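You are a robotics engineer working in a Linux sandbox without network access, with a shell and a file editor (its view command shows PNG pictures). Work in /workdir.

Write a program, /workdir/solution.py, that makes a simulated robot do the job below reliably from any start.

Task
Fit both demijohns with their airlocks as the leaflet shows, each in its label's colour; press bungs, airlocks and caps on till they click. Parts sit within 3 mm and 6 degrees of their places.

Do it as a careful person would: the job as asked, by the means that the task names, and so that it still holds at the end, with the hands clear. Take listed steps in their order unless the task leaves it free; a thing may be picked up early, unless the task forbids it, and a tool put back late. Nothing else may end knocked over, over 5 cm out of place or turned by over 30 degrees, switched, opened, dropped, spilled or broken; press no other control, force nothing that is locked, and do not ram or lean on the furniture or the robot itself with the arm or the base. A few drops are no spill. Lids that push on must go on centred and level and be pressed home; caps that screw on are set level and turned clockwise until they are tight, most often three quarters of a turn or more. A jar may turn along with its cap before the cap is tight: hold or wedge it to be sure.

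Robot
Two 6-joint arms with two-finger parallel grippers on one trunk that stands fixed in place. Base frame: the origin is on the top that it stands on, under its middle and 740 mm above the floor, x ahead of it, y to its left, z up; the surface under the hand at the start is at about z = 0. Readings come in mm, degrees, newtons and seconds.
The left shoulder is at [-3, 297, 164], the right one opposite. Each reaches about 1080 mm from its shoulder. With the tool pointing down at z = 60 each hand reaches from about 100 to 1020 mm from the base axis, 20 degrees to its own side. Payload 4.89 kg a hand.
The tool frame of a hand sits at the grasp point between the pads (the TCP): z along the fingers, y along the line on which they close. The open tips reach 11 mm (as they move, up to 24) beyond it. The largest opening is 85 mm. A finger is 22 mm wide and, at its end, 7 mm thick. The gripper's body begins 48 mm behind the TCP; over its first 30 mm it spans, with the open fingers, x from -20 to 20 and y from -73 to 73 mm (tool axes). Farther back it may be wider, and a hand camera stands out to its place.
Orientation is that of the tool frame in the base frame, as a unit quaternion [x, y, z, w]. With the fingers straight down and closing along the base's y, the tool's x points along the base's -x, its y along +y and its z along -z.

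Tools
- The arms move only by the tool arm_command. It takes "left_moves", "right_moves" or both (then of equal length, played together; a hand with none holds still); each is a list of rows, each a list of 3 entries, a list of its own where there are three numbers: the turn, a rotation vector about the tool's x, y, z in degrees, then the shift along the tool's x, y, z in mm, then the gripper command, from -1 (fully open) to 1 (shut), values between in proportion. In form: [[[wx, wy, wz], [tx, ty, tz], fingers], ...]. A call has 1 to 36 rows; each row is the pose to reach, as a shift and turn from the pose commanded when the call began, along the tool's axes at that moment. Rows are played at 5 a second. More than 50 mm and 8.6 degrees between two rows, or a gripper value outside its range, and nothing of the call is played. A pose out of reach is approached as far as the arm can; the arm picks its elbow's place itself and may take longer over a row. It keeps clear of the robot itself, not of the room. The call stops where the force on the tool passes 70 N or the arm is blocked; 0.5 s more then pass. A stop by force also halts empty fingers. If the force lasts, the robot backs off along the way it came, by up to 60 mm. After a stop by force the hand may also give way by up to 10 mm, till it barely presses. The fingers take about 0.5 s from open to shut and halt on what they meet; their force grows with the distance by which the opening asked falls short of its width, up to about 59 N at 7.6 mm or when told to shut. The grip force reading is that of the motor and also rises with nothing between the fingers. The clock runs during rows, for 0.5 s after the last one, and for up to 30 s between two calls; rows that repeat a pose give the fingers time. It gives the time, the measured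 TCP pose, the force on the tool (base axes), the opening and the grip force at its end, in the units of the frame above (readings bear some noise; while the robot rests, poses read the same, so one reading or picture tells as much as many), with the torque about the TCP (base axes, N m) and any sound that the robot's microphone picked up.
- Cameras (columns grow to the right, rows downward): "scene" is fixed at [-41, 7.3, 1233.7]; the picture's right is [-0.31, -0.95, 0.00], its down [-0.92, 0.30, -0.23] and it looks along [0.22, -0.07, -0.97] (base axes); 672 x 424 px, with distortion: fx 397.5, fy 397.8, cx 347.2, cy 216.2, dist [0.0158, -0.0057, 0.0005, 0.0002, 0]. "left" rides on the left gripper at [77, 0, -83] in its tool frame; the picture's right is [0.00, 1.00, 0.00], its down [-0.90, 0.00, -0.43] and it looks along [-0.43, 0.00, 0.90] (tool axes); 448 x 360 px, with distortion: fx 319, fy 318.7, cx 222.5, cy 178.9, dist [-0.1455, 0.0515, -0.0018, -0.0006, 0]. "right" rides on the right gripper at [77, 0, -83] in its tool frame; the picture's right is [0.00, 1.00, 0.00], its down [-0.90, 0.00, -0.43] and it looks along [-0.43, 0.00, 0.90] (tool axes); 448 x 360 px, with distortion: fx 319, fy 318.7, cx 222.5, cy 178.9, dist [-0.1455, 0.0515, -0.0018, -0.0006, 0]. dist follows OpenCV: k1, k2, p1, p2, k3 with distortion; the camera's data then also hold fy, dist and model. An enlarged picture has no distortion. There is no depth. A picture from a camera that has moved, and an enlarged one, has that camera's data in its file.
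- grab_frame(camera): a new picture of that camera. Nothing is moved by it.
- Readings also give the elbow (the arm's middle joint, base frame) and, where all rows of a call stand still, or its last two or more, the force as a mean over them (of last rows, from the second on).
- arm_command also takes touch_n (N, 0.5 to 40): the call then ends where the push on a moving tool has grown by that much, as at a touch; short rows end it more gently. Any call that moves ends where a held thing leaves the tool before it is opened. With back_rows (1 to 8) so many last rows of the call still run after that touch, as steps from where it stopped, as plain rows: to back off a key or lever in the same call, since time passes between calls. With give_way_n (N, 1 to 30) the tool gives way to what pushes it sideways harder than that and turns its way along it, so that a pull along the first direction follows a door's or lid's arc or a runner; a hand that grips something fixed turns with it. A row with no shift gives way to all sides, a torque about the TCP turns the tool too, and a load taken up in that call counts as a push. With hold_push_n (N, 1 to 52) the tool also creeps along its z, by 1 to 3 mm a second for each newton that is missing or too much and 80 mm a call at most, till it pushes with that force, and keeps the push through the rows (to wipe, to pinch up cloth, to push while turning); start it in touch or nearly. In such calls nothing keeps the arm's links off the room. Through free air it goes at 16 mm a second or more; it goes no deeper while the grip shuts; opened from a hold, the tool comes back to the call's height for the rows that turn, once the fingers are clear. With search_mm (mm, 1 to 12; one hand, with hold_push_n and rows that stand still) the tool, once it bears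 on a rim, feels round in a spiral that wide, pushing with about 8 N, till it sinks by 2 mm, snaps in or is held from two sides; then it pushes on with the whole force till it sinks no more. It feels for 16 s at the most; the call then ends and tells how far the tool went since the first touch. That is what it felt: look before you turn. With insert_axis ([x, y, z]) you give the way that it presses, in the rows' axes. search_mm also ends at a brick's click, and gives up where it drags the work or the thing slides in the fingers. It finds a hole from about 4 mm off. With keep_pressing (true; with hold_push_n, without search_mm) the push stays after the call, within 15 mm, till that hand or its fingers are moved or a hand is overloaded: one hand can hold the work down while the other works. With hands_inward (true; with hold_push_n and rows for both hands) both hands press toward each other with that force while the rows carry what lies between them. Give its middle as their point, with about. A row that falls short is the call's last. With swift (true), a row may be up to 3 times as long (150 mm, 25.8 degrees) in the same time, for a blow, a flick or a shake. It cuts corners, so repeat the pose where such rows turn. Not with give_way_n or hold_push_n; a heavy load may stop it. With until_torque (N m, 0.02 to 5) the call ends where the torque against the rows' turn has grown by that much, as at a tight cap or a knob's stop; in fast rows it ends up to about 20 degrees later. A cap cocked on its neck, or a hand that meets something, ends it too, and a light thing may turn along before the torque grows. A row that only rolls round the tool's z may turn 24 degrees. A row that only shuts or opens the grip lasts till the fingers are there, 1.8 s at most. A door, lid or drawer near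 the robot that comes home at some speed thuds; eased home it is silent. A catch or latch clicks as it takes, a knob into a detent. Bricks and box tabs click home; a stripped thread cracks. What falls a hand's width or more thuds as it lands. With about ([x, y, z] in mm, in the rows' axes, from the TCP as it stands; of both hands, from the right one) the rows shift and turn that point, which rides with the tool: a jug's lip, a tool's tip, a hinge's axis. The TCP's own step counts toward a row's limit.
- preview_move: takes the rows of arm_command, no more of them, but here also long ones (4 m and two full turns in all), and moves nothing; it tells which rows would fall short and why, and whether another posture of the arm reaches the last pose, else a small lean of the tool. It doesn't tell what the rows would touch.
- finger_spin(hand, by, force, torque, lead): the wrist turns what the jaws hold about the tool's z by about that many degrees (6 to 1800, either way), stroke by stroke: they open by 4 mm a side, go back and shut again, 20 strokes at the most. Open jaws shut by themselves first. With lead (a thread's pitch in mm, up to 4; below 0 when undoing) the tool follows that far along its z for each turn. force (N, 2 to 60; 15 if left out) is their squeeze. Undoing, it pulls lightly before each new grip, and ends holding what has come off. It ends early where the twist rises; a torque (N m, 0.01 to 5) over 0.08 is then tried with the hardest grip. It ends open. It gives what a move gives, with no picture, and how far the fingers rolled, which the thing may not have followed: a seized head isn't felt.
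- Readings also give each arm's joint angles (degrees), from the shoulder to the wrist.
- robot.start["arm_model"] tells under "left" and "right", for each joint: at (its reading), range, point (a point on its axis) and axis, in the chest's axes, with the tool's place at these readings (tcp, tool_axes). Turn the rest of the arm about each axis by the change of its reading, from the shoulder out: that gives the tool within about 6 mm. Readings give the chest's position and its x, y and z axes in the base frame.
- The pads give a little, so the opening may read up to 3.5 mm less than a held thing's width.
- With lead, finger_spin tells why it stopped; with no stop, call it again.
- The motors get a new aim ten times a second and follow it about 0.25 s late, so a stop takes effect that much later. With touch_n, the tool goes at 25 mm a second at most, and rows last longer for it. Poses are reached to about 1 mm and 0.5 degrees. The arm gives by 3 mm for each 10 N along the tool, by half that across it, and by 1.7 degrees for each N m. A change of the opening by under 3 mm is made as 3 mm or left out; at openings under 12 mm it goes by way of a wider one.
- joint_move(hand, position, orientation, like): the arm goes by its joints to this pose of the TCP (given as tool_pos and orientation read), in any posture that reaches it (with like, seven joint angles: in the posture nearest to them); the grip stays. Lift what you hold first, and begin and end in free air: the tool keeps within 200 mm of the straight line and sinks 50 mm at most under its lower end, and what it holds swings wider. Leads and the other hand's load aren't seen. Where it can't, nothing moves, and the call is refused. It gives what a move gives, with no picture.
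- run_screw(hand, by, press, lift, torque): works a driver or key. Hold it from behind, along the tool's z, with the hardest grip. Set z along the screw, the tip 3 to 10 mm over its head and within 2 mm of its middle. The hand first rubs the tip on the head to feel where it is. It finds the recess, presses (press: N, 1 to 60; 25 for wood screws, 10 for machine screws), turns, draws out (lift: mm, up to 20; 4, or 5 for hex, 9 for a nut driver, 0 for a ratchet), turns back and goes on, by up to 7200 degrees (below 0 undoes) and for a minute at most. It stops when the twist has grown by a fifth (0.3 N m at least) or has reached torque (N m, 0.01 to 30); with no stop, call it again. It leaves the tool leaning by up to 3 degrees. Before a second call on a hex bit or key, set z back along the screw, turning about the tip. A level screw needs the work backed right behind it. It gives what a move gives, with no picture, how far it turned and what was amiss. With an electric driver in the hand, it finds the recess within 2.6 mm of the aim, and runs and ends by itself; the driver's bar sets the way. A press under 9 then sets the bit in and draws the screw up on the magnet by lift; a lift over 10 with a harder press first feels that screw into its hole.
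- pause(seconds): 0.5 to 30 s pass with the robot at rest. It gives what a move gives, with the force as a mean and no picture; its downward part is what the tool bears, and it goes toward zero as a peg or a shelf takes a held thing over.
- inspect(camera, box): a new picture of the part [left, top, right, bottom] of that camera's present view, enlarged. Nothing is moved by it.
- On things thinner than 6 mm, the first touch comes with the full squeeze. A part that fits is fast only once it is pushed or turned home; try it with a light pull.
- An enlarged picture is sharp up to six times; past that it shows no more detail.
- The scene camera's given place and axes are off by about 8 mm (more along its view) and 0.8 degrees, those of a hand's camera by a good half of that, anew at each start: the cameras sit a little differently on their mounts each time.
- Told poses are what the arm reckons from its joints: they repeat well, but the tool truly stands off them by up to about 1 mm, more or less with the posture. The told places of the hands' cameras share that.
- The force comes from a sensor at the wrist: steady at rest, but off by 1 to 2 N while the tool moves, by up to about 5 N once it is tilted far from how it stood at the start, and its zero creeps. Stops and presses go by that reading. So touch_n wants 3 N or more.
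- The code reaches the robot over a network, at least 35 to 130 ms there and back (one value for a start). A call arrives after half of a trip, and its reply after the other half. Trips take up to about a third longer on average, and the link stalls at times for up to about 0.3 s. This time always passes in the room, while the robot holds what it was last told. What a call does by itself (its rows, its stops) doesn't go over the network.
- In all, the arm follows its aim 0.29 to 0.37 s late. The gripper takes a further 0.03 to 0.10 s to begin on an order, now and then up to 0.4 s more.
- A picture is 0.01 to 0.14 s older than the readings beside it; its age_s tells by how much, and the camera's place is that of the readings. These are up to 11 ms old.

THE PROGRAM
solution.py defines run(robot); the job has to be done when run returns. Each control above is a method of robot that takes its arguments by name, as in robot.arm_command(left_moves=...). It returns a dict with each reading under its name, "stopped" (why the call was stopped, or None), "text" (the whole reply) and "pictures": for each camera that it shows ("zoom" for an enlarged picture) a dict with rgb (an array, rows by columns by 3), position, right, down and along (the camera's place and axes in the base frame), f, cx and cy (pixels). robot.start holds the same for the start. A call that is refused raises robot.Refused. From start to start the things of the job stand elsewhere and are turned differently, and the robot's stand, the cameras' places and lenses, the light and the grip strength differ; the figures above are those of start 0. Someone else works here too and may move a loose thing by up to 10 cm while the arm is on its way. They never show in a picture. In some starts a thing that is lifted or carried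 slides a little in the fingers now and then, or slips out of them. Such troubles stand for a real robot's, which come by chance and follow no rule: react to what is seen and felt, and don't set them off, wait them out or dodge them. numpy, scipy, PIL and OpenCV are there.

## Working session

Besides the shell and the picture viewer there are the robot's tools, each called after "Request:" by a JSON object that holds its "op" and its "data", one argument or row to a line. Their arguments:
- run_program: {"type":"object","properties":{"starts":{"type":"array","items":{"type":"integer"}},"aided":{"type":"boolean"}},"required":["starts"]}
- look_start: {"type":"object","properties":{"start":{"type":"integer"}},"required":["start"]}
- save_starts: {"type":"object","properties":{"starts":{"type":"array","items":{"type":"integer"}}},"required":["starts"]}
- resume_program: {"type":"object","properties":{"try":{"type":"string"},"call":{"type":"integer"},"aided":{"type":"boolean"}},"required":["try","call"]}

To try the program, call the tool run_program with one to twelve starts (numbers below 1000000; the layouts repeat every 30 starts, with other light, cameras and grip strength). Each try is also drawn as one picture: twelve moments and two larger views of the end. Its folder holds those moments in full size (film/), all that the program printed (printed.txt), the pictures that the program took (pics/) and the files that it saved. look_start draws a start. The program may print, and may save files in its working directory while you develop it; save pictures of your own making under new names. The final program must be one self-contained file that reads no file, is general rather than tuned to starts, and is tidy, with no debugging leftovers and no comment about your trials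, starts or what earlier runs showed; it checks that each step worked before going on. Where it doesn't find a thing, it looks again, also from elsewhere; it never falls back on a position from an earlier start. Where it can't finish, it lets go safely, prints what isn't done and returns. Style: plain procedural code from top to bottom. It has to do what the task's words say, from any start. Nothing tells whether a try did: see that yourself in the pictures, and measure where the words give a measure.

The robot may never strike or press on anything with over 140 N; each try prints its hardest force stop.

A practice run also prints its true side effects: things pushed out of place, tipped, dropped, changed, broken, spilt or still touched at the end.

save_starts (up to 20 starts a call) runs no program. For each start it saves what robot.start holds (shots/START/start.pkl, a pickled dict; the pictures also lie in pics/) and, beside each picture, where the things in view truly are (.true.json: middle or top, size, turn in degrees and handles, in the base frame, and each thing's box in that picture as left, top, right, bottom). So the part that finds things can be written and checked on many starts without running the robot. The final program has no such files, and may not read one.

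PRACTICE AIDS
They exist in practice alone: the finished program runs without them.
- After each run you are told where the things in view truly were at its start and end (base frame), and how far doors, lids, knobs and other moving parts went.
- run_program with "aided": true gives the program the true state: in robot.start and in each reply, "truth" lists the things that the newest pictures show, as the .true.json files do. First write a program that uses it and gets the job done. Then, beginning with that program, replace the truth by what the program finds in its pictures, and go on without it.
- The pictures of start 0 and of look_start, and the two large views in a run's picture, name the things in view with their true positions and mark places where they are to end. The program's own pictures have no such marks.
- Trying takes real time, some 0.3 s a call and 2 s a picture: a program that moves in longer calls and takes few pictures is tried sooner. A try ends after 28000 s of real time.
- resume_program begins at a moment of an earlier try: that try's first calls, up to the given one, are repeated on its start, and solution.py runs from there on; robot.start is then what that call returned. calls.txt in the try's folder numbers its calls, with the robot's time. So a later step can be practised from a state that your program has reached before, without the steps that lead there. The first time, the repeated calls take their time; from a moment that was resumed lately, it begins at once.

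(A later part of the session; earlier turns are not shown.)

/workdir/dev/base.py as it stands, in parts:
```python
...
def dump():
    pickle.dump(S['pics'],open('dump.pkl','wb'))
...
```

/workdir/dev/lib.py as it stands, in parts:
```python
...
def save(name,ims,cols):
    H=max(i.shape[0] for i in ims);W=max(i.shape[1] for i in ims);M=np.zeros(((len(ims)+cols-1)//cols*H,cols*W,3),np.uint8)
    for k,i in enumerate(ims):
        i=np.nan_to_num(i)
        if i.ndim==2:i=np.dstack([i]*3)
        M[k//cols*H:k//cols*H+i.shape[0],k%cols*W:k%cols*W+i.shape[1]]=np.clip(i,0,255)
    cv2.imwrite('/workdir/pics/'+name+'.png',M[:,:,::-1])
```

```bash
cd /workdir; cat src/p3_move.py src/p4_camera.py dev/ex6.py dev/lib.py
```

```text
# ---------------------------------------------------------------- moving

def call(job, name, **arguments):
    reply = getattr(job["robot"], name)(**arguments)
    if "left_tool_pos" in reply:
        job["reading"] = reply
    return reply


def tool_pose(job, hand):
    reading = job["reading"]
    return make_pose(Rotation.from_quat(reading[hand + "_orientation"]).as_matrix(), reading[hand + "_tool_pos"])


def joints_now(job, hand):
    return np.delete(np.array(job["reading"][hand + "_joint angles"], float), 2)


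def other_hand(hand):
    return HANDS[hand == "left"]


def rows_for(job, hand, poses):
    back = np.linalg.inv(tool_pose(job, hand))
    fingers = float(np.clip(1 - job["opening"][hand] / 42.5, -1, 1))
    return [[turn_of((back @ pose)[:3, :3]).tolist(), (back @ pose)[:3, 3].tolist(), fingers] for pose in poses]


def play(job, hand, poses, **options):
    """Moves the hand through poses; False if a call was cut short."""
    calls = -(-len(poses) // 36)
    for chunk in np.array_split(np.array(poses), calls):
        if call(job, "arm_command", **{hand + "_moves": rows_for(job, hand, chunk)}, **options)["stopped"]:
            return False
    return True


def straight(start, goal, step):
    distance, angle = apart(start, goal)
    count = int(max(distance / step, angle / 6)) + 1
    return [between(start, goal, (k + 1) / count) for k in range(count)]


def glide(job, hand, goal, step=25, **options):
    """A straight move; True if the hand got there."""
    done = play(job, hand, straight(tool_pose(job, hand), goal, step) + [goal], **options)
    distance, angle = apart(tool_pose(job, hand), goal)
    return done and distance < 4 and angle < 2


def set_fingers(job, hand, opening):
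    job["opening"][hand] = opening
    play(job, hand, [tool_pose(job, hand)] * 3)
    return job["reading"][hand + "_grip_width"]


def way_poses(hand, way):
    """Tool poses along a way, spaced to fit the rows and easing in and out of its corners."""
    poses = []
    for a, b in zip(way, way[1:]):
        line = joint_line(a, b, 0.5)
        tools = skeleton(hand, line)[0]
        steps = [max(d / 42, t / 7.4, np.abs(line[1] - line[0]).max() / 10)
                 for d, t in map(apart, tools, tools[1:])]
        length = np.r_[0, np.cumsum(steps)]
        marks = np.linspace(0, length[-1], int(length[-1]) + 2)
        marks = np.r_[marks[1] / 3, marks[1:-1], length[-1] - marks[1] / 3, length[-1]]
        shares = np.interp(marks, length, np.linspace(0, 1, len(line)))
        poses += list(skeleton(hand, a + shares[:, None] * (b - a))[0])
    return poses + poses[-1:]


def checker(job, hand, opening, load=None, other_joints=None, solids=None):
    """The clearance of joint rows of one arm, as a function, for the room as it is known now."""
    other = other_hand(hand)
    rods = arm_rods(other, joints_now(job, other) if other_joints is None else other_joints)
    solids = known_solids(job) if solids is None else solids
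    return lambda joints: clearance(hand, joints, solids, rods, opening, load)


def travel(job, hand, goal, load=None):
    """Takes the arm to these joint angles by a clear way; True if it got there."""
    target = skeleton(hand, goal)[0][0]
    for _ in range(3):
        distance, angle = apart(tool_pose(job, hand), target)
        if distance < 5 and angle < 2:
            return True
        opening = max(job["opening"][hand], job["reading"][hand + "_grip_width"])
        start = joints_for(hand, tool_pose(job, hand))[0]
        way = find_way(hand, start, goal, checker(job, hand, opening, load), load is not None)
        if way is None or not play(job, hand, way_poses(hand, way)):
            return False
    return apart(tool_pose(job, hand), target)[0] < 5


# ---------------------------------------------------------------- cameras

def take(job, hand, box_px=None):
    """A picture of a hand's camera, enlarged if a box is given."""
    if box_px is None:
        shot = call(job, "grab_frame", camera=hand)["pictures"][hand]
    else:
        shot = call(job, "inspect", camera=hand, box=box_px)["pictures"]["zoom"]
    return as_picture(job, hand, shot)


def as_picture(job, hand, shot):
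    axes = Rotation.from_matrix(np.c_[shot["right"], shot["down"], shot["along"]]).as_matrix()
    told = make_pose(axes, shot["position"])
    return {"rgb": np.asarray(shot["rgb"]), "hand": hand, "told": told, "pose": told @ job["fix"][hand],
            "tool": tool_pose(job, hand), "opening": job["reading"][hand + "_grip_width"],
            "joints": [joints_now(job, h) for h in HANDS],
            "focal": np.array([shot["f"], shot.get("fy", shot["f"])], float),
            "centre": np.array([shot["cx"], shot["cy"]], float),
            "dist": np.array(shot.get("dist", np.zeros(5)), float)}


def project(picture, points):
    local = (np.asarray(points, float) - picture["pose"][:3, 3]) @ picture["pose"][:3, :3]
    depth = np.maximum(local[..., 2], 1.0)
    x, y = local[..., 0] / depth, local[..., 1] / depth
    k1, k2, p1, p2, _ = picture["dist"]
    r2 = np.minimum(x * x + y * y, 3.0)
    gain = 1 + k1 * r2 + k2 * r2 * r2
    bent = [x * gain + 2 * p1 * x * y + p2 * (r2 + 2 * x * x), y * gain + p1 * (r2 + 2 * y * y) + 2 * p2 * x * y]
    return np.clip(np.stack(bent, -1) * picture["focal"] + picture["centre"], -9999, 9999)


def on_level(picture, pixels, z):
    """Where the lines of sight through pixels meet the level z."""
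    plain = (np.asarray(pixels, float).reshape(-1, 1, 2) - picture["centre"]) / picture["focal"]
    plain = cv2.undistortPoints(plain, np.eye(3), picture["dist"]).reshape(-1, 2)
    rays = np.c_[plain, np.ones(len(plain))] @ picture["pose"][:3, :3].T
    eye = picture["pose"][:3, 3]
    return eye + rays * ((z - eye[2]) / np.minimum(rays[:, 2], -1e-3))[:, None]


def sample(image, pixels):
    """Values of an image at pixels; nan outside of it."""
    rows = np.asarray(pixels, np.float32).reshape(-1, 2)
    image = np.asarray(image, np.float32)
    padded = np.resize(rows, (-(-len(rows) // 1000), 1000, 2))
    values = cv2.remap(image, padded, None, cv2.INTER_LINEAR, borderValue=(np.nan,) * 4)
    return values.reshape((-1,) + image.shape[2:])[:len(rows)].reshape(np.shape(pixels)[:-1] + image.shape[2:])


def fill_hull(image, pixels, value):
    hull = cv2.convexHull(np.round(np.reshape(pixels, (-1, 2)) * 16).astype(np.int32))
    cv2.fillConvexPoly(image, hull, value, shift=4)


def finger_mask(picture):
    """The pixels that the camera's own fingers cover."""
    mask = np.zeros(picture["rgb"].shape[:2], np.uint8)
    y, tip = picture["opening"] / 2, tip_reach(picture["opening"])
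    blocks = [((-12, 12), (y - 1, y + 9), (tip - 40, tip + 1)), ((-10, 10), (y + 5, y + 16), (tip - 45, tip - 4)),
              ((-21, 21), (y - 3, y + 34), (-70, tip - 38)), ((-21, 21), (0, 50), (-75, -47))]
    for side, block in itertools.product((1, -1), blocks):
        corners = np.array(list(itertools.product(*block)), float) * [1, side, 1]
        edges = (corners[:, None] + corners[None]) / 2
        fill_hull(mask, project(picture, apply(picture["tool"], edges.reshape(-1, 3))), 1)
    return mask > 0


def zoom_on(job, hand, place, size):
    """An enlarged picture of about size mm around a place."""
    lens = dict(job["lens"][hand], pose=tool_pose(job, hand) @ job["mount"][hand] @ job["fix"][hand])
    height, width = lens["rgb"].shape[:2]
    reach = lens["focal"][0] * size / 2 / np.linalg.norm(place - lens["pose"][:3, 3])
    half = np.clip(reach, height / 12, height / 2) * np.array([width / height, 1])
    middle = np.clip(project(lens, place), half, [width, height] - half)
    return take(job, hand, [int(v) for v in np.r_[middle - half, middle + half]])


def level_grid(low, high, step, z):
    x, y = np.meshgrid(np.arange(low[0], high[0], step), np.arange(low[1], high[1], step), indexing="ij")
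    return np.stack([x, y, np.full(x.shape, float(z))], -1)


def bench_marks(picture):
    """Marks in the bench's grain: their places at z = 0, and their descriptors."""
    middle = on_level(picture, picture["centre"] - [0, 40], 0)[0]
    low, step = middle[:2] - 400, 1.4
    pixels = project(picture, level_grid(low, low + 800, step, 0))
    grey = sample(cv2.cvtColor(picture["rgb"], cv2.COLOR_RGB2GRAY), pixels)
    usable = cv2.erode((sample(finger_mask(picture), pixels) == 0).astype(np.uint8), np.ones((13, 13)))
    sift = cv2.SIFT_create(contrastThreshold=0.01, edgeThreshold=8, enable_precise_upscale=True)
    marks, descriptors = sift.detectAndCompute(np.nan_to_num(grey, nan=128).astype(np.uint8), usable)
    places = low + np.array([mark.pt[::-1] for mark in marks]).reshape(-1, 2) * step
    return np.c_[places, np.zeros(len(places))], descriptors


def calibrate(pictures):
    """The camera's true place on its mount, from marks that several pictures share; None if they are too few."""
    marks = [bench_marks(picture) for picture in pictures]
    pairs = []
    for i, j in itertools.combinations(range(len(pictures)), 2):
        if min(len(marks[i][0]), len(marks[j][0])) < 2:
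            continue
        near = (np.linalg.norm(marks[i][0][:, None] - marks[j][0][None], axis=2) < 35).astype(np.uint8)
        found = [m[0] for m in cv2.BFMatcher().knnMatch(marks[i][1], marks[j][1], 2, near)
                 if len(m) == 2 and m[0].distance < min(0.7 * m[1].distance, 260)]
        if len(found) >= 8:
            sides = ((i, [m.queryIdx for m in found]), (j, [m.trainIdx for m in found]))
            pairs.append([(pictures[k]["told"], apply(np.linalg.inv(pictures[k]["pose"]), marks[k][0][rows]))
                          for k, rows in sides])
    if len(pairs) < 3:
        return None

    def misfit(x):
        errors = []
        for pair in pairs:
            spots = []
            for told, local in pair:
                pose = told @ make_pose(turn(x[3:]), x[:3])
                rays = local @ pose[:3, :3].T
                spots.append(pose[:2, 3] - rays[:, :2] * pose[2, 3] / rays[:, 2:])
            errors.append((spots[0] - spots[1]).ravel())
        return np.concatenate(errors + [x[:3] / 10, x[3:]])

    x = np.zeros(6)
    for scale in (5, 1.5, 0.6):
        x = least_squares(misfit, x, loss="cauchy", f_scale=scale).x
    agreeing = (np.linalg.norm(misfit(x).reshape(-1, 2), axis=1) < 1.2).sum()
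    return make_pose(turn(x[3:]), x[:3]) if agreeing >= 80 else None
import pickle
np.set_printoptions(precision=2,suppress=True,linewidth=150)
SURVEY = np.array([[-14, -2, 80, 53, 96, -13], [25, -14, 100, 65, 111, -63], [27, -9, 91, 100, 99, -154],
                   [37, -10, 93, 71, 80, 36], [7, -38, 104, 65, 66, 97]], float)
def known_solids(job): return job['solids']
def sees(eye,points,solids,rods):
    line=(eye+np.linspace(0.08,0.93,40)[:,None,None]*(points-eye)).reshape(-1,3)
    return min([solid_distance(s,line).min() for s in solids+MAST]+[rod_distance(a,b,line[None]).min()-r for a,b,r in rods])
def look_at(job,hand,place,dist,elev,rng):
    eyes=[place+dist*(np.cos(np.radians(e))*d+np.sin(np.radians(e))*UP) for e in elev for d in ring(8 if e<90 else 1)]
    Ts=np.array([pose_along(e,place-e)@make_pose(turn([0,0,k]),[0,0,0])@np.linalg.inv(job['mount'][hand]@job['fix'][hand]) for e in eyes for k in range(0,360,30)])
    q=joints_for(hand,Ts);room,own=checker(job,hand,85)(q)
    for k in np.argsort(joint_cost(q,joints_now(job,hand))+rng.uniform(0,60,len(q))):
        if room[k]<20 or own[k]<8: continue
        rods=[l for h,j in ((hand,q[k]),(other_hand(hand),joints_now(job,other_hand(hand)))) for l in skeleton(h,j)[1].values()]
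        if sees(eyes[k//12],place+25*ring(6),job['solids'][:job['tall']],rods)<0: continue
        if travel(job,hand,q[k]): return True
    return False
def run(robot):
    job={'robot':robot,'reading':robot.start,'opening':{h:85 for h in HANDS},'fix':{h:np.eye(4) for h in HANDS},'solids':[box(np.eye(4),[1000,1000,0]),box(make_pose(np.eye(3),[530,100,0]),[350,600,275])][1:]}
    job['lens']={h:as_picture(job,h,robot.start['pictures'][h]) for h in HANDS}
    job['mount']={h:np.linalg.inv(p['tool'])@p['told'] for h,p in job['lens'].items()}
    out={'survey':[],'zoom':[],'neck':[]};truth={};rng=np.random.default_rng(1)
    def note():
        for t in job['reading'].get('truth',[]): truth[(t['name'],tuple(t['centre']))]=t
    note()
    try:
        for h in HANDS: print(travel(job,h,PARKED) or (travel(job,other_hand(h),PARKED),travel(job,h,PARKED)))
        for h in HANDS:
            ps=[]
            for q in SURVEY:
                if not travel(job,h,q): print('miss',h,q,job['reading']['stopped'])
                ps.append(take(job,h));note()
            out['survey']+=ps
            job['fix'][h]=calibrate(ps);print(h,job['fix'][h][:3,3],turn_of(job['fix'][h][:3,:3]))
            for p in ps:p['pose']=p['told']@job['fix'][h]
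            travel(job,h,PARKED)
        T=list(truth.values());bb=[t for t in T if t['name']=='bung block'][0];c=np.array(bb['centre'])+[10,-260,-10]
        lf=[t for t in T if 'leaflet' in t['name']][0]
        job['solids']=[drum(make_pose(np.eye(3),c+[0,y,0]),r,0,z) for y in(-85,85) for r,z in((62,120),(45,145),(23,198))]+[box(make_pose(turn([0,0,lf['yaw']])@turn([-27,0,0]),np.array(lf['centre'])+turn([0,0,lf['yaw']])@[0,-28,0]),[212,4,150])]
        job['tall']=len(job['solids'])
        for h in HANDS:
            for t in T:
                p=np.array(t['centre'])
                if 'block' in t['name'] or 'leaflet' in t['name'] or (p[1]>0)!=(h=='left'): continue
                if look_at(job,h,p,260,(65,) ,rng) or look_at(job,h,p,340,(55,70,85),rng):
                    z=zoom_on(job,h,p,120);note();z['truth']=t;out['zoom'].append(z)
                else: print('nolook',t)
            for y in (-85,85):
                p=c+[0,y,198]
                if look_at(job,h,p,190,(90,),rng):
                    z=zoom_on(job,h,p,70);z['neck']=p;out['neck'].append(z)
            travel(job,h,PARKED)
    finally:
        out['truth']=list(truth.values());out['fix']=job['fix'];pickle.dump(out,open('dump.pkl','wb'))
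        print(len(truth),'things')
import glob,pickle,json,sys,time
for f in sorted(glob.glob('/workdir/src/p[0-9]*.py')): exec(compile(open(f).read(),f,'exec'))
np.set_printoptions(precision=2,suppress=True,linewidth=170)
a=np.radians(25.46)
CAM=make_pose(np.c_[[0,1,0],[-np.cos(a),0,-np.sin(a)],[-np.sin(a),0,np.cos(a)]],[77.9,0,-82.7])
def save(name,ims,cols):
    H=max(i.shape[0] for i in ims);W=max(i.shape[1] for i in ims);M=np.zeros(((len(ims)+cols-1)//cols*H,cols*W,3),np.uint8)
    for k,i in enumerate(ims):
        i=np.nan_to_num(i)
        if i.ndim==2:i=np.dstack([i]*3)
        M[k//cols*H:k//cols*H+i.shape[0],k%cols*W:k%cols*W+i.shape[1]]=np.clip(i,0,255)
    cv2.imwrite('/workdir/pics/'+name+'.png',M[:,:,::-1])
```

View /workdir/start0/pics/000_scene.png

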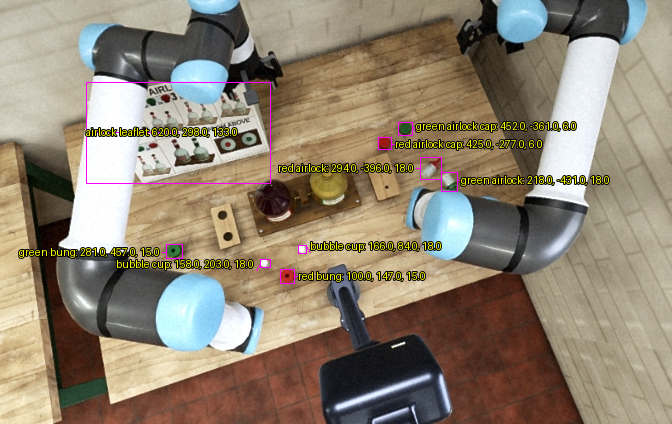

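```bash
cd /workdir; cat > dev/v1.py <<'E'
exec(open('/workdir/dev/lib.py').read())
d=pickle.load(open(sys.argv[1]+'/dump.pkl','rb'))
save('a',[p['rgb'] for p in d['survey']],4)
save('b',[p['rgb'] for p in d['zoom']+d['neck']],4)
for t in d['truth']: print(t)
print([p['rgb'].shape for p in d['zoom']+d['neck']])
E
python3 dev/v1.py runs/011_start15; cat dev/ex5.py | head -80
```

```text
{'name': 'bubble cup', 'centre': [422.0, 201.0, 18.0], 'size': [21.0, 21.0, 36.0], 'yaw': -150.0, 'tilt': 0, 'foot_top_z': [0.0, 36.0]}
{'name': 'bubble cup', 'centre': [239.0, 316.0, 18.0], 'size': [21.0, 21.0, 36.0], 'yaw': 27.0, 'tilt': 0, 'foot_top_z': [0.0, 36.0]}
{'name': 'red bung', 'centre': [390.0, -123.0, 15.0], 'size': [42.0, 42.0, 30.0], 'yaw': -56.0, 'tilt': 0, 'foot_top_z': [0.0, 30.0]}
{'name': 'red airlock', 'centre': [197.0, -381.0, 18.0], 'size': [36.0, 36.0, 78.0], 'yaw': 155.0, 'tilt': 90, 'foot_top_z': [0.0, 36.0]}
{'name': 'green bung', 'centre': [333.0, 350.0, 15.0], 'size': [42.0, 42.0, 30.0], 'yaw': -18.0, 'tilt': 0, 'foot_top_z': [0.0, 30.0]}
{'name': 'green airlock', 'centre': [302.0, -216.0, 23.0], 'size': [36.0, 36.0, 78.0], 'yaw': -39.0, 'tilt': 59, 'foot_top_z': [-19.0, 65.0]}
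{'name': 'green airlock cap', 'centre': [161.0, -123.0, 6.0], 'size': [42.0, 42.0, 12.0], 'yaw': 109.0, 'tilt': 0, 'foot_top_z': [0.0, 12.0]}
{'name': 'airlock leaflet', 'centre': [595.0, 329.0, 133.0], 'size': [420.0, 193.0, 265.0], 'yaw': -79.0, 'tilt': 0, 'foot_top_z': [0.0, 265.0]}
{'name': 'airlock block', 'centre': [290.0, -291.0, 14.0], 'size': [80.0, 144.0, 28.0], 'yaw': -91.0, 'tilt': 0, 'foot_top_z': [0.0, 28.0]}
{'name': 'bung block', 'centre': [260.0, 240.0, 10.0], 'size': [64.0, 136.0, 20.0], 'yaw': -90.0, 'tilt': 0, 'foot_top_z': [0.0, 20.0]}
{'name': 'red airlock cap', 'centre': [36.0, -169.0, 6.0], 'size': [42.0, 42.0, 12.0], 'yaw': 36.0, 'tilt': 0, 'foot_top_z': [0.0, 12.0]}
[(358, 448, 3), (358, 448, 3), (358, 448, 3), (358, 448, 3), (358, 448, 3), (358, 448, 3), (358, 448, 3), (358, 448, 3), (358, 448, 3), (358, 448, 3), (358, 448, 3), (358, 448, 3)]
import pickle
np.set_printoptions(precision=2,suppress=True,linewidth=150)
a=np.radians(25.46)
CAM=make_pose(np.c_[[0,1,0],[-np.cos(a),0,-np.sin(a)],[-np.sin(a),0,np.cos(a)]],[77,0,-83])
PICS=[]
def down(p,yaw=0,tilt=0): return make_pose(turn([0,0,yaw])@np.diag([-1.,1,-1])@turn([0,tilt,0]),p)
def zoom(job,h,p,size,tag=None):
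    C=tool_pose(job,h)@CAM;q=C[:3,:3].T@(np.array(p,float)-C[:3,3]);x=q[:2]/q[2];r2=x@x
    u=319*x*(1-.1455*r2+.0515*r2*r2)+[222.5,178.9];hw=max(319*size/2/q[2],30)
    r=call(job,'inspect',camera=h,box=[int(max(0,u[0]-hw*1.24)),int(max(0,u[1]-hw)),int(min(448,u[0]+hw*1.24)),int(min(360,u[1]+hw))])
    p=dict(r['pictures']['zoom']);p['hand']=h;p['tag']=tag;p['left']=tool_pose(job,'left');p['rightT']=tool_pose(job,'right');PICS.append(p)
SOL=[box(make_pose(np.eye(3),[320,30,8]),[72,170,8])]+[drum(make_pose(np.eye(3),[320,y,0]),r,0,z) for y in(-55,115) for r,z in((62,120),(45,145),(23,250))]+[box(make_pose(turn([0,0,21]),[601,317,133]),[96,210,133])]
def go(job,h,T):
    o=other_hand(h);rods=arm_rods(o,joints_now(job,o))
    chk=lambda q:clearance(h,q,SOL,rods,85)
    g=joints_for(h,T)[0] if np.shape(T)==(4,4) else T
    way=find_way(h,joints_for(h,tool_pose(job,h))[0],g,chk,False)
    if way is None: print('NOWAY',g,chk(g));return
    ok=play(job,h,way_poses(h,way));print('go',h,len(way),ok,np.round(apart(tool_pose(job,h),skeleton(h,g)[0][0]),2),joints_now(job,h)-g)
def say(job,h,tag=''):
    r=job['reading'];print('  ',tag,r['stopped'],r[h+'_tool_pos'],r[h+'_contact_force'],r[h+'_wrist_torque'],r[h+'_grip_width'],r[h+'_finger_force'],[l for l in r['text'].split('\n') if not l.startswith(('left_','right_','chest','left joints','right joints'))])
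def view(job,h,tg,cp):
    tg=np.array(tg,float);cp=np.array(cp,float);o=other_hand(h);rods=arm_rods(o,joints_now(job,o))
    Ts=[pose_along(cp,tg-cp)@make_pose(turn([0,0,k]),[0,0,0])@np.linalg.inv(CAM) for k in range(0,360,15)]
    q=joints_for(h,Ts);room,own=clearance(h,q,SOL,rods,85);k=np.argmax(np.minimum(np.minimum(room,own),20)-joint_cost(q,joints_now(job,h))/100);print('view',room[k],own[k]);go(job,h,Ts[k])
def run(robot):
    job={'robot':robot,'reading':robot.start,'opening':{'left':85,'right':85}}
    try: body(job)
    finally: pickle.dump(PICS,open('dump.pkl','wb'))
```

Request:
{"op": "run_program", "data": {
  "starts": [30,33,34,35,36,37,38,39,40,41,42,52],
  "aided": true
}}

```text
start 30: the program ran to its end; ended at 109 s after 50 calls; force stops 0; side effects: none; picture: runs/012_start30/film.png
truly, at the start (base frame, mm): bubble cup middle [166.0, 84.0, 18.0], turned 65.0 degrees; bubble cup middle [158.0, 203.0, 18.0], turned -47.0 degrees; red bung middle [100.0, 147.0, 15.0], turned -97.0 degrees; red airlock middle [294.0, -396.0, 18.0], turned 118.0 degrees; red airlock cap middle [425.0, -277.0, 6.0], turned -5.0 degrees; green bung middle [281.0, 457.0, 15.0], turned 180.0 degrees; green airlock middle [218.0, -431.0, 18.0], turned 13.0 degrees; green airlock cap middle [452.0, -361.0, 6.0], turned -17.0 degrees; airlock leaflet middle [620.0, 298.0, 133.0], turned -92.0 degrees
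truly, at the end (base frame, mm): bubble cup middle [166.0, 84.0, 18.0], turned 65.0 degrees; bubble cup middle [158.0, 203.0, 18.0], turned -47.0 degrees; red bung middle [100.0, 147.0, 15.0], turned -97.0 degrees; red airlock middle [294.0, -396.0, 18.0], turned 118.0 degrees; red airlock cap middle [425.0, -277.0, 6.0], turned -5.0 degrees; green bung middle [281.0, 457.0, 15.0], turned 180.0 degrees; green airlock middle [218.0, -431.0, 18.0], turned 13.0 degrees; green airlock cap middle [452.0, -361.0, 6.0], turned -17.0 degrees
True
True
left [-0.31  3.9   7.56] [ 0.55 -0.15 -0.06]
right [-3.87  2.41 -4.99] [ 0.06 -0.29 -0.53]
11 things

start 33: the program ran to its end; ended at 109 s after 50 calls; force stops 0; side effects: none; picture: runs/012_start33/film.png
truly, at the start (base frame, mm): bubble cup middle [177.0, 234.0, 18.0], turned -120.0 degrees; bubble cup middle [168.0, 77.0, 18.0], turned 132.0 degrees; red bung middle [256.0, 427.0, 15.0], turned 114.0 degrees; red airlock middle [383.0, -160.0, 21.0], turned -138.0 degrees; red airlock cap middle [378.0, -372.0, 6.0], turned 165.0 degrees; green bung middle [210.0, 161.0, 15.0], turned -8.0 degrees; green airlock middle [201.0, -11.0, 18.0], turned -15.0 degrees; green airlock cap middle [204.0, -373.0, 6.0], turned 53.0 degrees; airlock leaflet middle [601.0, 317.0, 133.0], turned -69.0 degrees; airlock block middle [310.0, -230.0, 14.0], turned -90.0 degrees; bung block middle [310.0, 290.0, 10.0], turned -90.0 degrees
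truly, at the end (base frame, mm): bubble cup middle [177.0, 234.0, 18.0], turned -120.0 degrees; bubble cup middle [168.0, 77.0, 18.0], turned 132.0 degrees; red bung middle [256.0, 427.0, 15.0], turned 114.0 degrees; red airlock middle [383.0, -160.0, 21.0], turned -138.0 degrees; red airlock cap middle [378.0, -372.0, 6.0], turned 165.0 degrees; green bung middle [210.0, 161.0, 15.0], turned -8.0 degrees; green airlock middle [201.0, -11.0, 18.0], turned -15.0 degrees; green airlock cap middle [204.0, -373.0, 6.0], turned 53.0 degrees
True
True
left [3.76 0.87 9.12] [ 0.49 -0.05  0.24]
right [-7.2   2.97 -4.54] [0.22 0.03 0.11]
11 things

start 34: the program ran to its end; ended at 103 s after 50 calls; force stops 0; side effects: none; picture: runs/012_start34/film.png
truly, at the start (base frame, mm): bubble cup middle [186.0, 213.0, 18.0], turned 138.0 degrees; bubble cup middle [453.0, 261.0, 18.0], turned -94.0 degrees; red bung middle [409.0, 430.0, 15.0], turned 78.0 degrees; red airlock middle [449.0, -174.0, 18.0], turned -19.0 degrees; red airlock cap middle [318.0, -323.0, 6.0], turned -140.0 degrees; green bung middle [272.0, 393.0, 15.0], turned -16.0 degrees; green airlock cap middle [196.0, -77.0, 6.0], turned 31.0 degrees; airlock leaflet middle [586.0, 306.0, 133.0], turned -91.0 degrees; airlock block middle [310.0, -230.0, 14.0], turned -90.0 degrees; bung block middle [310.0, 290.0, 10.0], turned -90.0 degrees
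truly, at the end (base frame, mm): bubble cup middle [186.0, 213.0, 18.0], turned 138.0 degrees; bubble cup middle [453.0, 261.0, 18.0], turned -94.0 degrees; red bung middle [409.0, 430.0, 15.0], turned 78.0 degrees; red airlock middle [449.0, -174.0, 18.0], turned -19.0 degrees; red airlock cap middle [318.0, -323.0, 6.0], turned -140.0 degrees; green bung middle [272.0, 393.0, 15.0], turned -16.0 degrees; green airlock middle [341.0, -166.0, 18.0], turned 0.0 degrees; green airlock cap middle [196.0, -77.0, 6.0], turned 31.0 degrees
True
True
left [ 4.08 -2.39 -0.17] [ 0.51 -0.26  0.15]
right [  2.24   5.7  -10.95] [-0.21 -0.1  -0.1 ]
11 things

start 35: the program ran to its end; ended at 107 s after 50 calls; force stops 0; side effects: none; picture: runs/012_start35/film.png
truly, at the start (base frame, mm): bubble cup middle [250.0, 384.0, 18.0], turned -176.0 degrees; bubble cup middle [230.0, 427.0, 18.0], turned 51.0 degrees; red bung middle [441.0, 244.0, 15.0], turned -108.0 degrees; red airlock middle [206.0, -330.0, 18.0], turned 49.0 degrees; red airlock cap middle [438.0, -46.0, 6.0], turned 53.0 degrees; green bung middle [468.0, 36.0, 15.0], turned -158.0 degrees; green airlock middle [313.0, -339.0, 18.0], turned 133.0 degrees; green airlock cap middle [200.0, 53.0, 6.0], turned 38.0 degrees; airlock leaflet middle [659.0, 313.0, 133.0], turned -81.0 degrees; airlock block middle [310.0, -230.0, 14.0], turned -90.0 degrees
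truly, at the end (base frame, mm): bubble cup middle [250.0, 384.0, 18.0], turned -176.0 degrees; bubble cup middle [230.0, 427.0, 18.0], turned 51.0 degrees; red bung middle [441.0, 244.0, 15.0], turned -108.0 degrees; red airlock middle [206.0, -330.0, 18.0], turned 49.0 degrees; red airlock cap middle [438.0, -46.0, 6.0], turned 53.0 degrees; green bung middle [468.0, 36.0, 15.0], turned -158.0 degrees; green airlock middle [313.0, -339.0, 18.0], turned 133.0 degrees; green airlock cap middle [200.0, 53.0, 6.0], turned 38.0 degrees
True
True
left [ 1.11  7.63 -3.91] [0.51 0.35 0.26]
right [-0.43  4.37  3.77] [ 0.5  -0.2  -0.23]
11 things

start 36: the program ran to its end; ended at 109 s after 50 calls; force stops 0; side effects: none; picture: runs/012_start36/film.png
truly, at the start (base frame, mm): bubble cup middle [221.0, 90.0, 18.0], turned -120.0 degrees; bubble cup middle [284.0, 300.0, 18.0], turned -71.0 degrees; red bung middle [294.0, 368.0, 15.0], turned 158.0 degrees; red airlock middle [128.0, -67.0, 18.0], turned 25.0 degrees; red airlock cap middle [446.0, -394.0, 6.0], turned -40.0 degrees; green bung middle [118.0, 167.0, 15.0], turned -139.0 degrees; green airlock middle [190.0, -160.0, 18.0], turned 4.0 degrees; green airlock cap middle [295.0, -419.0, 6.0], turned -104.0 degrees; airlock leaflet middle [632.0, 348.0, 133.0], turned -73.0 degrees; airlock block middle [310.0, -330.0, 14.0], turned -90.0 degrees
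truly, at the end (base frame, mm): bubble cup middle [221.0, 90.0, 18.0], turned -120.0 degrees; bubble cup middle [284.0, 300.0, 18.0], turned -71.0 degrees; red bung middle [294.0, 368.0, 15.0], turned 158.0 degrees; red airlock middle [128.0, -67.0, 18.0], turned 25.0 degrees; red airlock cap middle [446.0, -394.0, 6.0], turned -40.0 degrees; green bung middle [118.0, 167.0, 15.0], turned -139.0 degrees; green airlock middle [190.0, -160.0, 18.0], turned 4.0 degrees; green airlock cap middle [295.0, -419.0, 6.0], turned -104.0 degrees
True
True
left [-1.89  3.27  0.87] [0.32 0.2  0.51]
right [ 0.43  1.87 -5.21] [ 0.02 -0.41  0.03]
11 things

start 37: the program ran to its end; ended at 103 s after 50 calls; force stops 0; side effects: none; picture: runs/012_start37/film.png
truly, at the start (base frame, mm): bubble cup middle [406.0, 362.0, 18.0], turned -166.0 degrees; bubble cup middle [397.0, 161.0, 18.0], turned 76.0 degrees; red bung middle [458.0, 137.0, 15.0], turned -56.0 degrees; red airlock middle [415.0, -101.0, 21.0], turned 54.0 degrees; red airlock cap middle [348.0, -416.0, 6.0], turned -128.0 degrees; green bung middle [265.0, 327.0, 15.0], turned 24.0 degrees; green airlock middle [491.0, -385.0, 18.0], turned 141.0 degrees; airlock leaflet middle [626.0, 362.0, 133.0], turned -84.0 degrees; bung block middle [310.0, 240.0, 10.0], turned -90.0 degrees; airlock block middle [310.0, -280.0, 14.0], turned -90.0 degrees
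truly, at the end (base frame, mm): bubble cup middle [406.0, 362.0, 18.0], turned -166.0 degrees; bubble cup middle [397.0, 161.0, 18.0], turned 76.0 degrees; red bung middle [458.0, 137.0, 15.0], turned -56.0 degrees; red airlock middle [415.0, -101.0, 21.0], turned 54.0 degrees; red airlock cap middle [348.0, -416.0, 6.0], turned -128.0 degrees; green bung middle [265.0, 327.0, 15.0], turned 24.0 degrees; green airlock middle [491.0, -385.0, 18.0], turned 141.0 degrees
True
True
left [-0.37  4.25  0.63] [-0.11 -0.48 -0.2 ]
right [ 2.73  3.77 -2.02] [-0.08 -0.25 -0.15]
11 things

start 38: the program ran to its end; ended at 110 s after 50 calls; force stops 0; side effects: none; picture: runs/012_start38/film.png
truly, at the start (base frame, mm): bubble cup middle [271.0, 298.0, 18.0], turned 88.0 degrees; bubble cup middle [400.0, 261.0, 18.0], turned 97.0 degrees; red bung middle [114.0, 281.0, 15.0], turned -54.0 degrees; red airlock middle [156.0, -237.0, 18.0], turned -83.0 degrees; red airlock cap middle [443.0, -401.0, 6.0], turned 128.0 degrees; green bung middle [192.0, -108.0, 15.0], turned 83.0 degrees; green airlock middle [280.0, -261.0, 18.0], turned -174.0 degrees; airlock leaflet middle [578.0, 214.0, 133.0], turned -86.0 degrees; bung block middle [310.0, 190.0, 10.0], turned -90.0 degrees; airlock block middle [310.0, -330.0, 14.0], turned -90.0 degrees
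truly, at the end (base frame, mm): bubble cup middle [271.0, 298.0, 18.0], turned 88.0 degrees; bubble cup middle [400.0, 261.0, 18.0], turned 97.0 degrees; red bung middle [114.0, 281.0, 15.0], turned -54.0 degrees; red airlock middle [156.0, -237.0, 18.0], turned -83.0 degrees; red airlock cap middle [443.0, -401.0, 6.0], turned 128.0 degrees; green bung middle [192.0, -108.0, 15.0], turned 83.0 degrees; green airlock middle [280.0, -261.0, 18.0], turned -174.0 degrees; green airlock cap middle [222.0, -451.0, 6.0], turned 34.0 degrees
True
True
left [0.75 6.63 3.39] [-0.22 -0.01 -0.28]
right [-3.19  2.   -4.66] [ 0.19 -0.06  0.17]
11 things

start 39: the program ran to its end; ended at 105 s after 50 calls; force stops 0; side effects: none; picture: runs/012_start39/film.png
truly, at the start (base frame, mm): bubble cup middle [243.0, 220.0, 18.0], turned 107.0 degrees; bubble cup middle [336.0, 480.0, 18.0], turned -161.0 degrees; red bung middle [143.0, 214.0, 15.0], turned 37.0 degrees; red airlock cap middle [490.0, -236.0, 6.0], turned 12.0 degrees; green bung middle [435.0, 352.0, 15.0], turned 59.0 degrees; green airlock middle [450.0, -176.0, 18.0], turned -178.0 degrees; green airlock cap middle [72.0, -184.0, 6.0], turned 136.0 degrees; airlock leaflet middle [615.0, 384.0, 133.0], turned -101.0 degrees; bung block middle [310.0, 290.0, 10.0], turned -90.0 degrees; airlock block middle [310.0, -230.0, 14.0], turned -90.0 degrees
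truly, at the end (base frame, mm): bubble cup middle [243.0, 220.0, 18.0], turned 107.0 degrees; bubble cup middle [336.0, 480.0, 18.0], turned -161.0 degrees; red bung middle [143.0, 214.0, 15.0], turned 37.0 degrees; red airlock middle [291.0, -334.0, 18.0], turned -11.0 degrees; red airlock cap middle [490.0, -236.0, 6.0], turned 12.0 degrees; green bung middle [435.0, 352.0, 15.0], turned 59.0 degrees; green airlock middle [450.0, -176.0, 18.0], turned -178.0 degrees; green airlock cap middle [72.0, -184.0, 6.0], turned 136.0 degrees; airlock leaflet middle [615.0, 384.0, 133.0], turned -101.0 degrees
True
True
left [-0.06  3.59 -2.94] [-0.02  0.03 -0.25]
right [ 1.27  0.65 -2.43] [-0.29 -0.16  0.04]
11 things

start 40: the program ran to its end; ended at 107 s after 50 calls; force stops 0; side effects: none; picture: runs/012_start40/film.png
truly, at the start (base frame, mm): bubble cup middle [210.0, 110.0, 18.0], turned -74.0 degrees; bubble cup middle [167.0, 278.0, 18.0], turned -49.0 degrees; red bung middle [288.0, 313.0, 15.0], turned -63.0 degrees; red airlock middle [71.0, -286.0, 18.0], turned -84.0 degrees; red airlock cap middle [502.0, -120.0, 6.0], turned 60.0 degrees; green bung middle [466.0, 4.0, 15.0], turned -101.0 degrees; green airlock middle [199.0, -216.0, 18.0], turned 12.0 degrees; green airlock cap middle [438.0, -329.0, 6.0], turned -165.0 degrees; airlock leaflet middle [565.0, 365.0, 133.0], turned -102.0 degrees; airlock block middle [310.0, -330.0, 14.0], turned -90.0 degrees; bung block middle [310.0, 190.0, 10.0], turned -90.0 degrees
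truly, at the end (base frame, mm): bubble cup middle [210.0, 110.0, 18.0], turned -74.0 degrees; bubble cup middle [167.0, 278.0, 18.0], turned -49.0 degrees; red bung middle [288.0, 313.0, 15.0], turned -63.0 degrees; red airlock cap middle [502.0, -120.0, 6.0], turned 60.0 degrees; green bung middle [466.0, 4.0, 15.0], turned -101.0 degrees; green airlock middle [199.0, -216.0, 18.0], turned 12.0 degrees; green airlock cap middle [438.0, -329.0, 6.0], turned -165.0 degrees; airlock leaflet middle [565.0, 365.0, 133.0], turned -102.0 degrees
True
True
left [-0.95  3.6  -5.39] [ 0.09 -0.21 -0.09]
right [ 2.55  0.6  -1.42] [ 0.39 -0.3  -0.64]
11 things

start 41: the program ran to its end; ended at 107 s after 50 calls; force stops 0; side effects: none; picture: runs/012_start41/film.png
truly, at the start (base frame, mm): bubble cup middle [209.0, 169.0, 18.0], turned 125.0 degrees; red bung middle [186.0, 102.0, 15.0], turned 116.0 degrees; red airlock middle [193.0, -41.0, 18.0], turned 108.0 degrees; red airlock cap middle [144.0, -203.0, 6.0], turned -106.0 degrees; green bung middle [384.0, 339.0, 15.0], turned 131.0 degrees; green airlock middle [315.0, -507.0, 18.0], turned 38.0 degrees; green airlock cap middle [432.0, -197.0, 6.0], turned -150.0 degrees
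truly, at the end (base frame, mm): bubble cup middle [209.0, 169.0, 18.0], turned 125.0 degrees; bubble cup middle [202.0, 278.0, 18.0], turned -149.0 degrees; red bung middle [186.0, 102.0, 15.0], turned 116.0 degrees; red airlock middle [193.0, -41.0, 18.0], turned 108.0 degrees; red airlock cap middle [144.0, -203.0, 6.0], turned -106.0 degrees; green bung middle [384.0, 339.0, 15.0], turned 131.0 degrees; green airlock middle [315.0, -507.0, 18.0], turned 38.0 degrees; green airlock cap middle [432.0, -197.0, 6.0], turned -150.0 degrees; airlock leaflet middle [568.0, 378.0, 133.0], turned -92.0 degrees
True
True
left [2.46 0.66 4.47] [-0.51  0.11 -0.04]
right [  4.41   4.86 -10.92] [0.05 0.02 0.21]
11 things

start 42: the program ran to its end; ended at 105 s after 50 calls; force stops 0; side effects: none; picture: runs/012_start42/film.png
truly, at the start (base frame, mm): bubble cup middle [167.0, 150.0, 18.0], turned 2.0 degrees; bubble cup middle [140.0, 215.0, 18.0], turned -16.0 degrees; red bung middle [315.0, 450.0, 15.0], turned -178.0 degrees; red airlock middle [357.0, -411.0, 18.0], turned -20.0 degrees; red airlock cap middle [565.0, -293.0, 6.0], turned -153.0 degrees; green bung middle [227.0, 197.0, 16.0], turned 149.0 degrees; green airlock middle [97.0, -265.0, 18.0], turned -72.0 degrees; green airlock cap middle [446.0, -245.0, 6.0], turned 151.0 degrees; airlock leaflet middle [521.0, 356.0, 133.0], turned -83.0 degrees; airlock block middle [310.0, -230.0, 14.0], turned -90.0 degrees; bung block middle [310.0, 290.0, 10.0], turned -90.0 degrees
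truly, at the end (base frame, mm): bubble cup middle [167.0, 150.0, 18.0], turned 2.0 degrees; bubble cup middle [140.0, 215.0, 18.0], turned -16.0 degrees; red bung middle [315.0, 450.0, 15.0], turned -178.0 degrees; red airlock middle [357.0, -411.0, 18.0], turned -20.0 degrees; red airlock cap middle [565.0, -293.0, 6.0], turned -153.0 degrees; green bung middle [227.0, 197.0, 16.0], turned 149.0 degrees; green airlock middle [97.0, -265.0, 18.0], turned -72.0 degrees; green airlock cap middle [446.0, -245.0, 6.0], turned 151.0 degrees; airlock leaflet middle [521.0, 356.0, 133.0], turned -83.0 degrees
True
True
left [ 1.3  -0.15  2.66] [-0.13  0.    0.14]
right [ 2.27 -0.21 -6.51] [ 0.04 -0.08  0.08]
11 things

start 52: the program ran to its end; ended at 111 s after 50 calls; force stops 0; side effects: none; picture: runs/012_start52/film.png
truly, at the start (base frame, mm): bubble cup middle [191.0, -6.0, 18.0], turned -34.0 degrees; bubble cup middle [212.0, 373.0, 18.0], turned -137.0 degrees; red bung middle [444.0, 135.0, 15.0], turned -52.0 degrees; red airlock middle [505.0, -280.0, 18.0], turned -53.0 degrees; red airlock cap middle [295.0, -494.0, 6.0], turned -67.0 degrees; green bung middle [192.0, 64.0, 15.0], turned 39.0 degrees; green airlock middle [442.0, -197.0, 39.0], turned -34.0 degrees; green airlock cap middle [223.0, -113.0, 6.0], turned -5.0 degrees; airlock leaflet middle [629.0, 292.0, 133.0], turned -84.0 degrees
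truly, at the end (base frame, mm): bubble cup middle [191.0, -6.0, 18.0], turned -34.0 degrees; bubble cup middle [212.0, 373.0, 18.0], turned -137.0 degrees; red bung middle [444.0, 135.0, 15.0], turned -52.0 degrees; red airlock middle [505.0, -280.0, 18.0], turned -53.0 degrees; red airlock cap middle [295.0, -494.0, 6.0], turned -67.0 degrees; green bung middle [192.0, 64.0, 15.0], turned 39.0 degrees; green airlock middle [442.0, -197.0, 39.0], turned -34.0 degrees; green airlock cap middle [223.0, -113.0, 6.0], turned -5.0 degrees
True
True
left [ 1.99  0.69 -1.66] [-0.    0.61  0.03]
right [-0.97 -0.34  9.18] [0.19 0.03 0.63]
11 things
```

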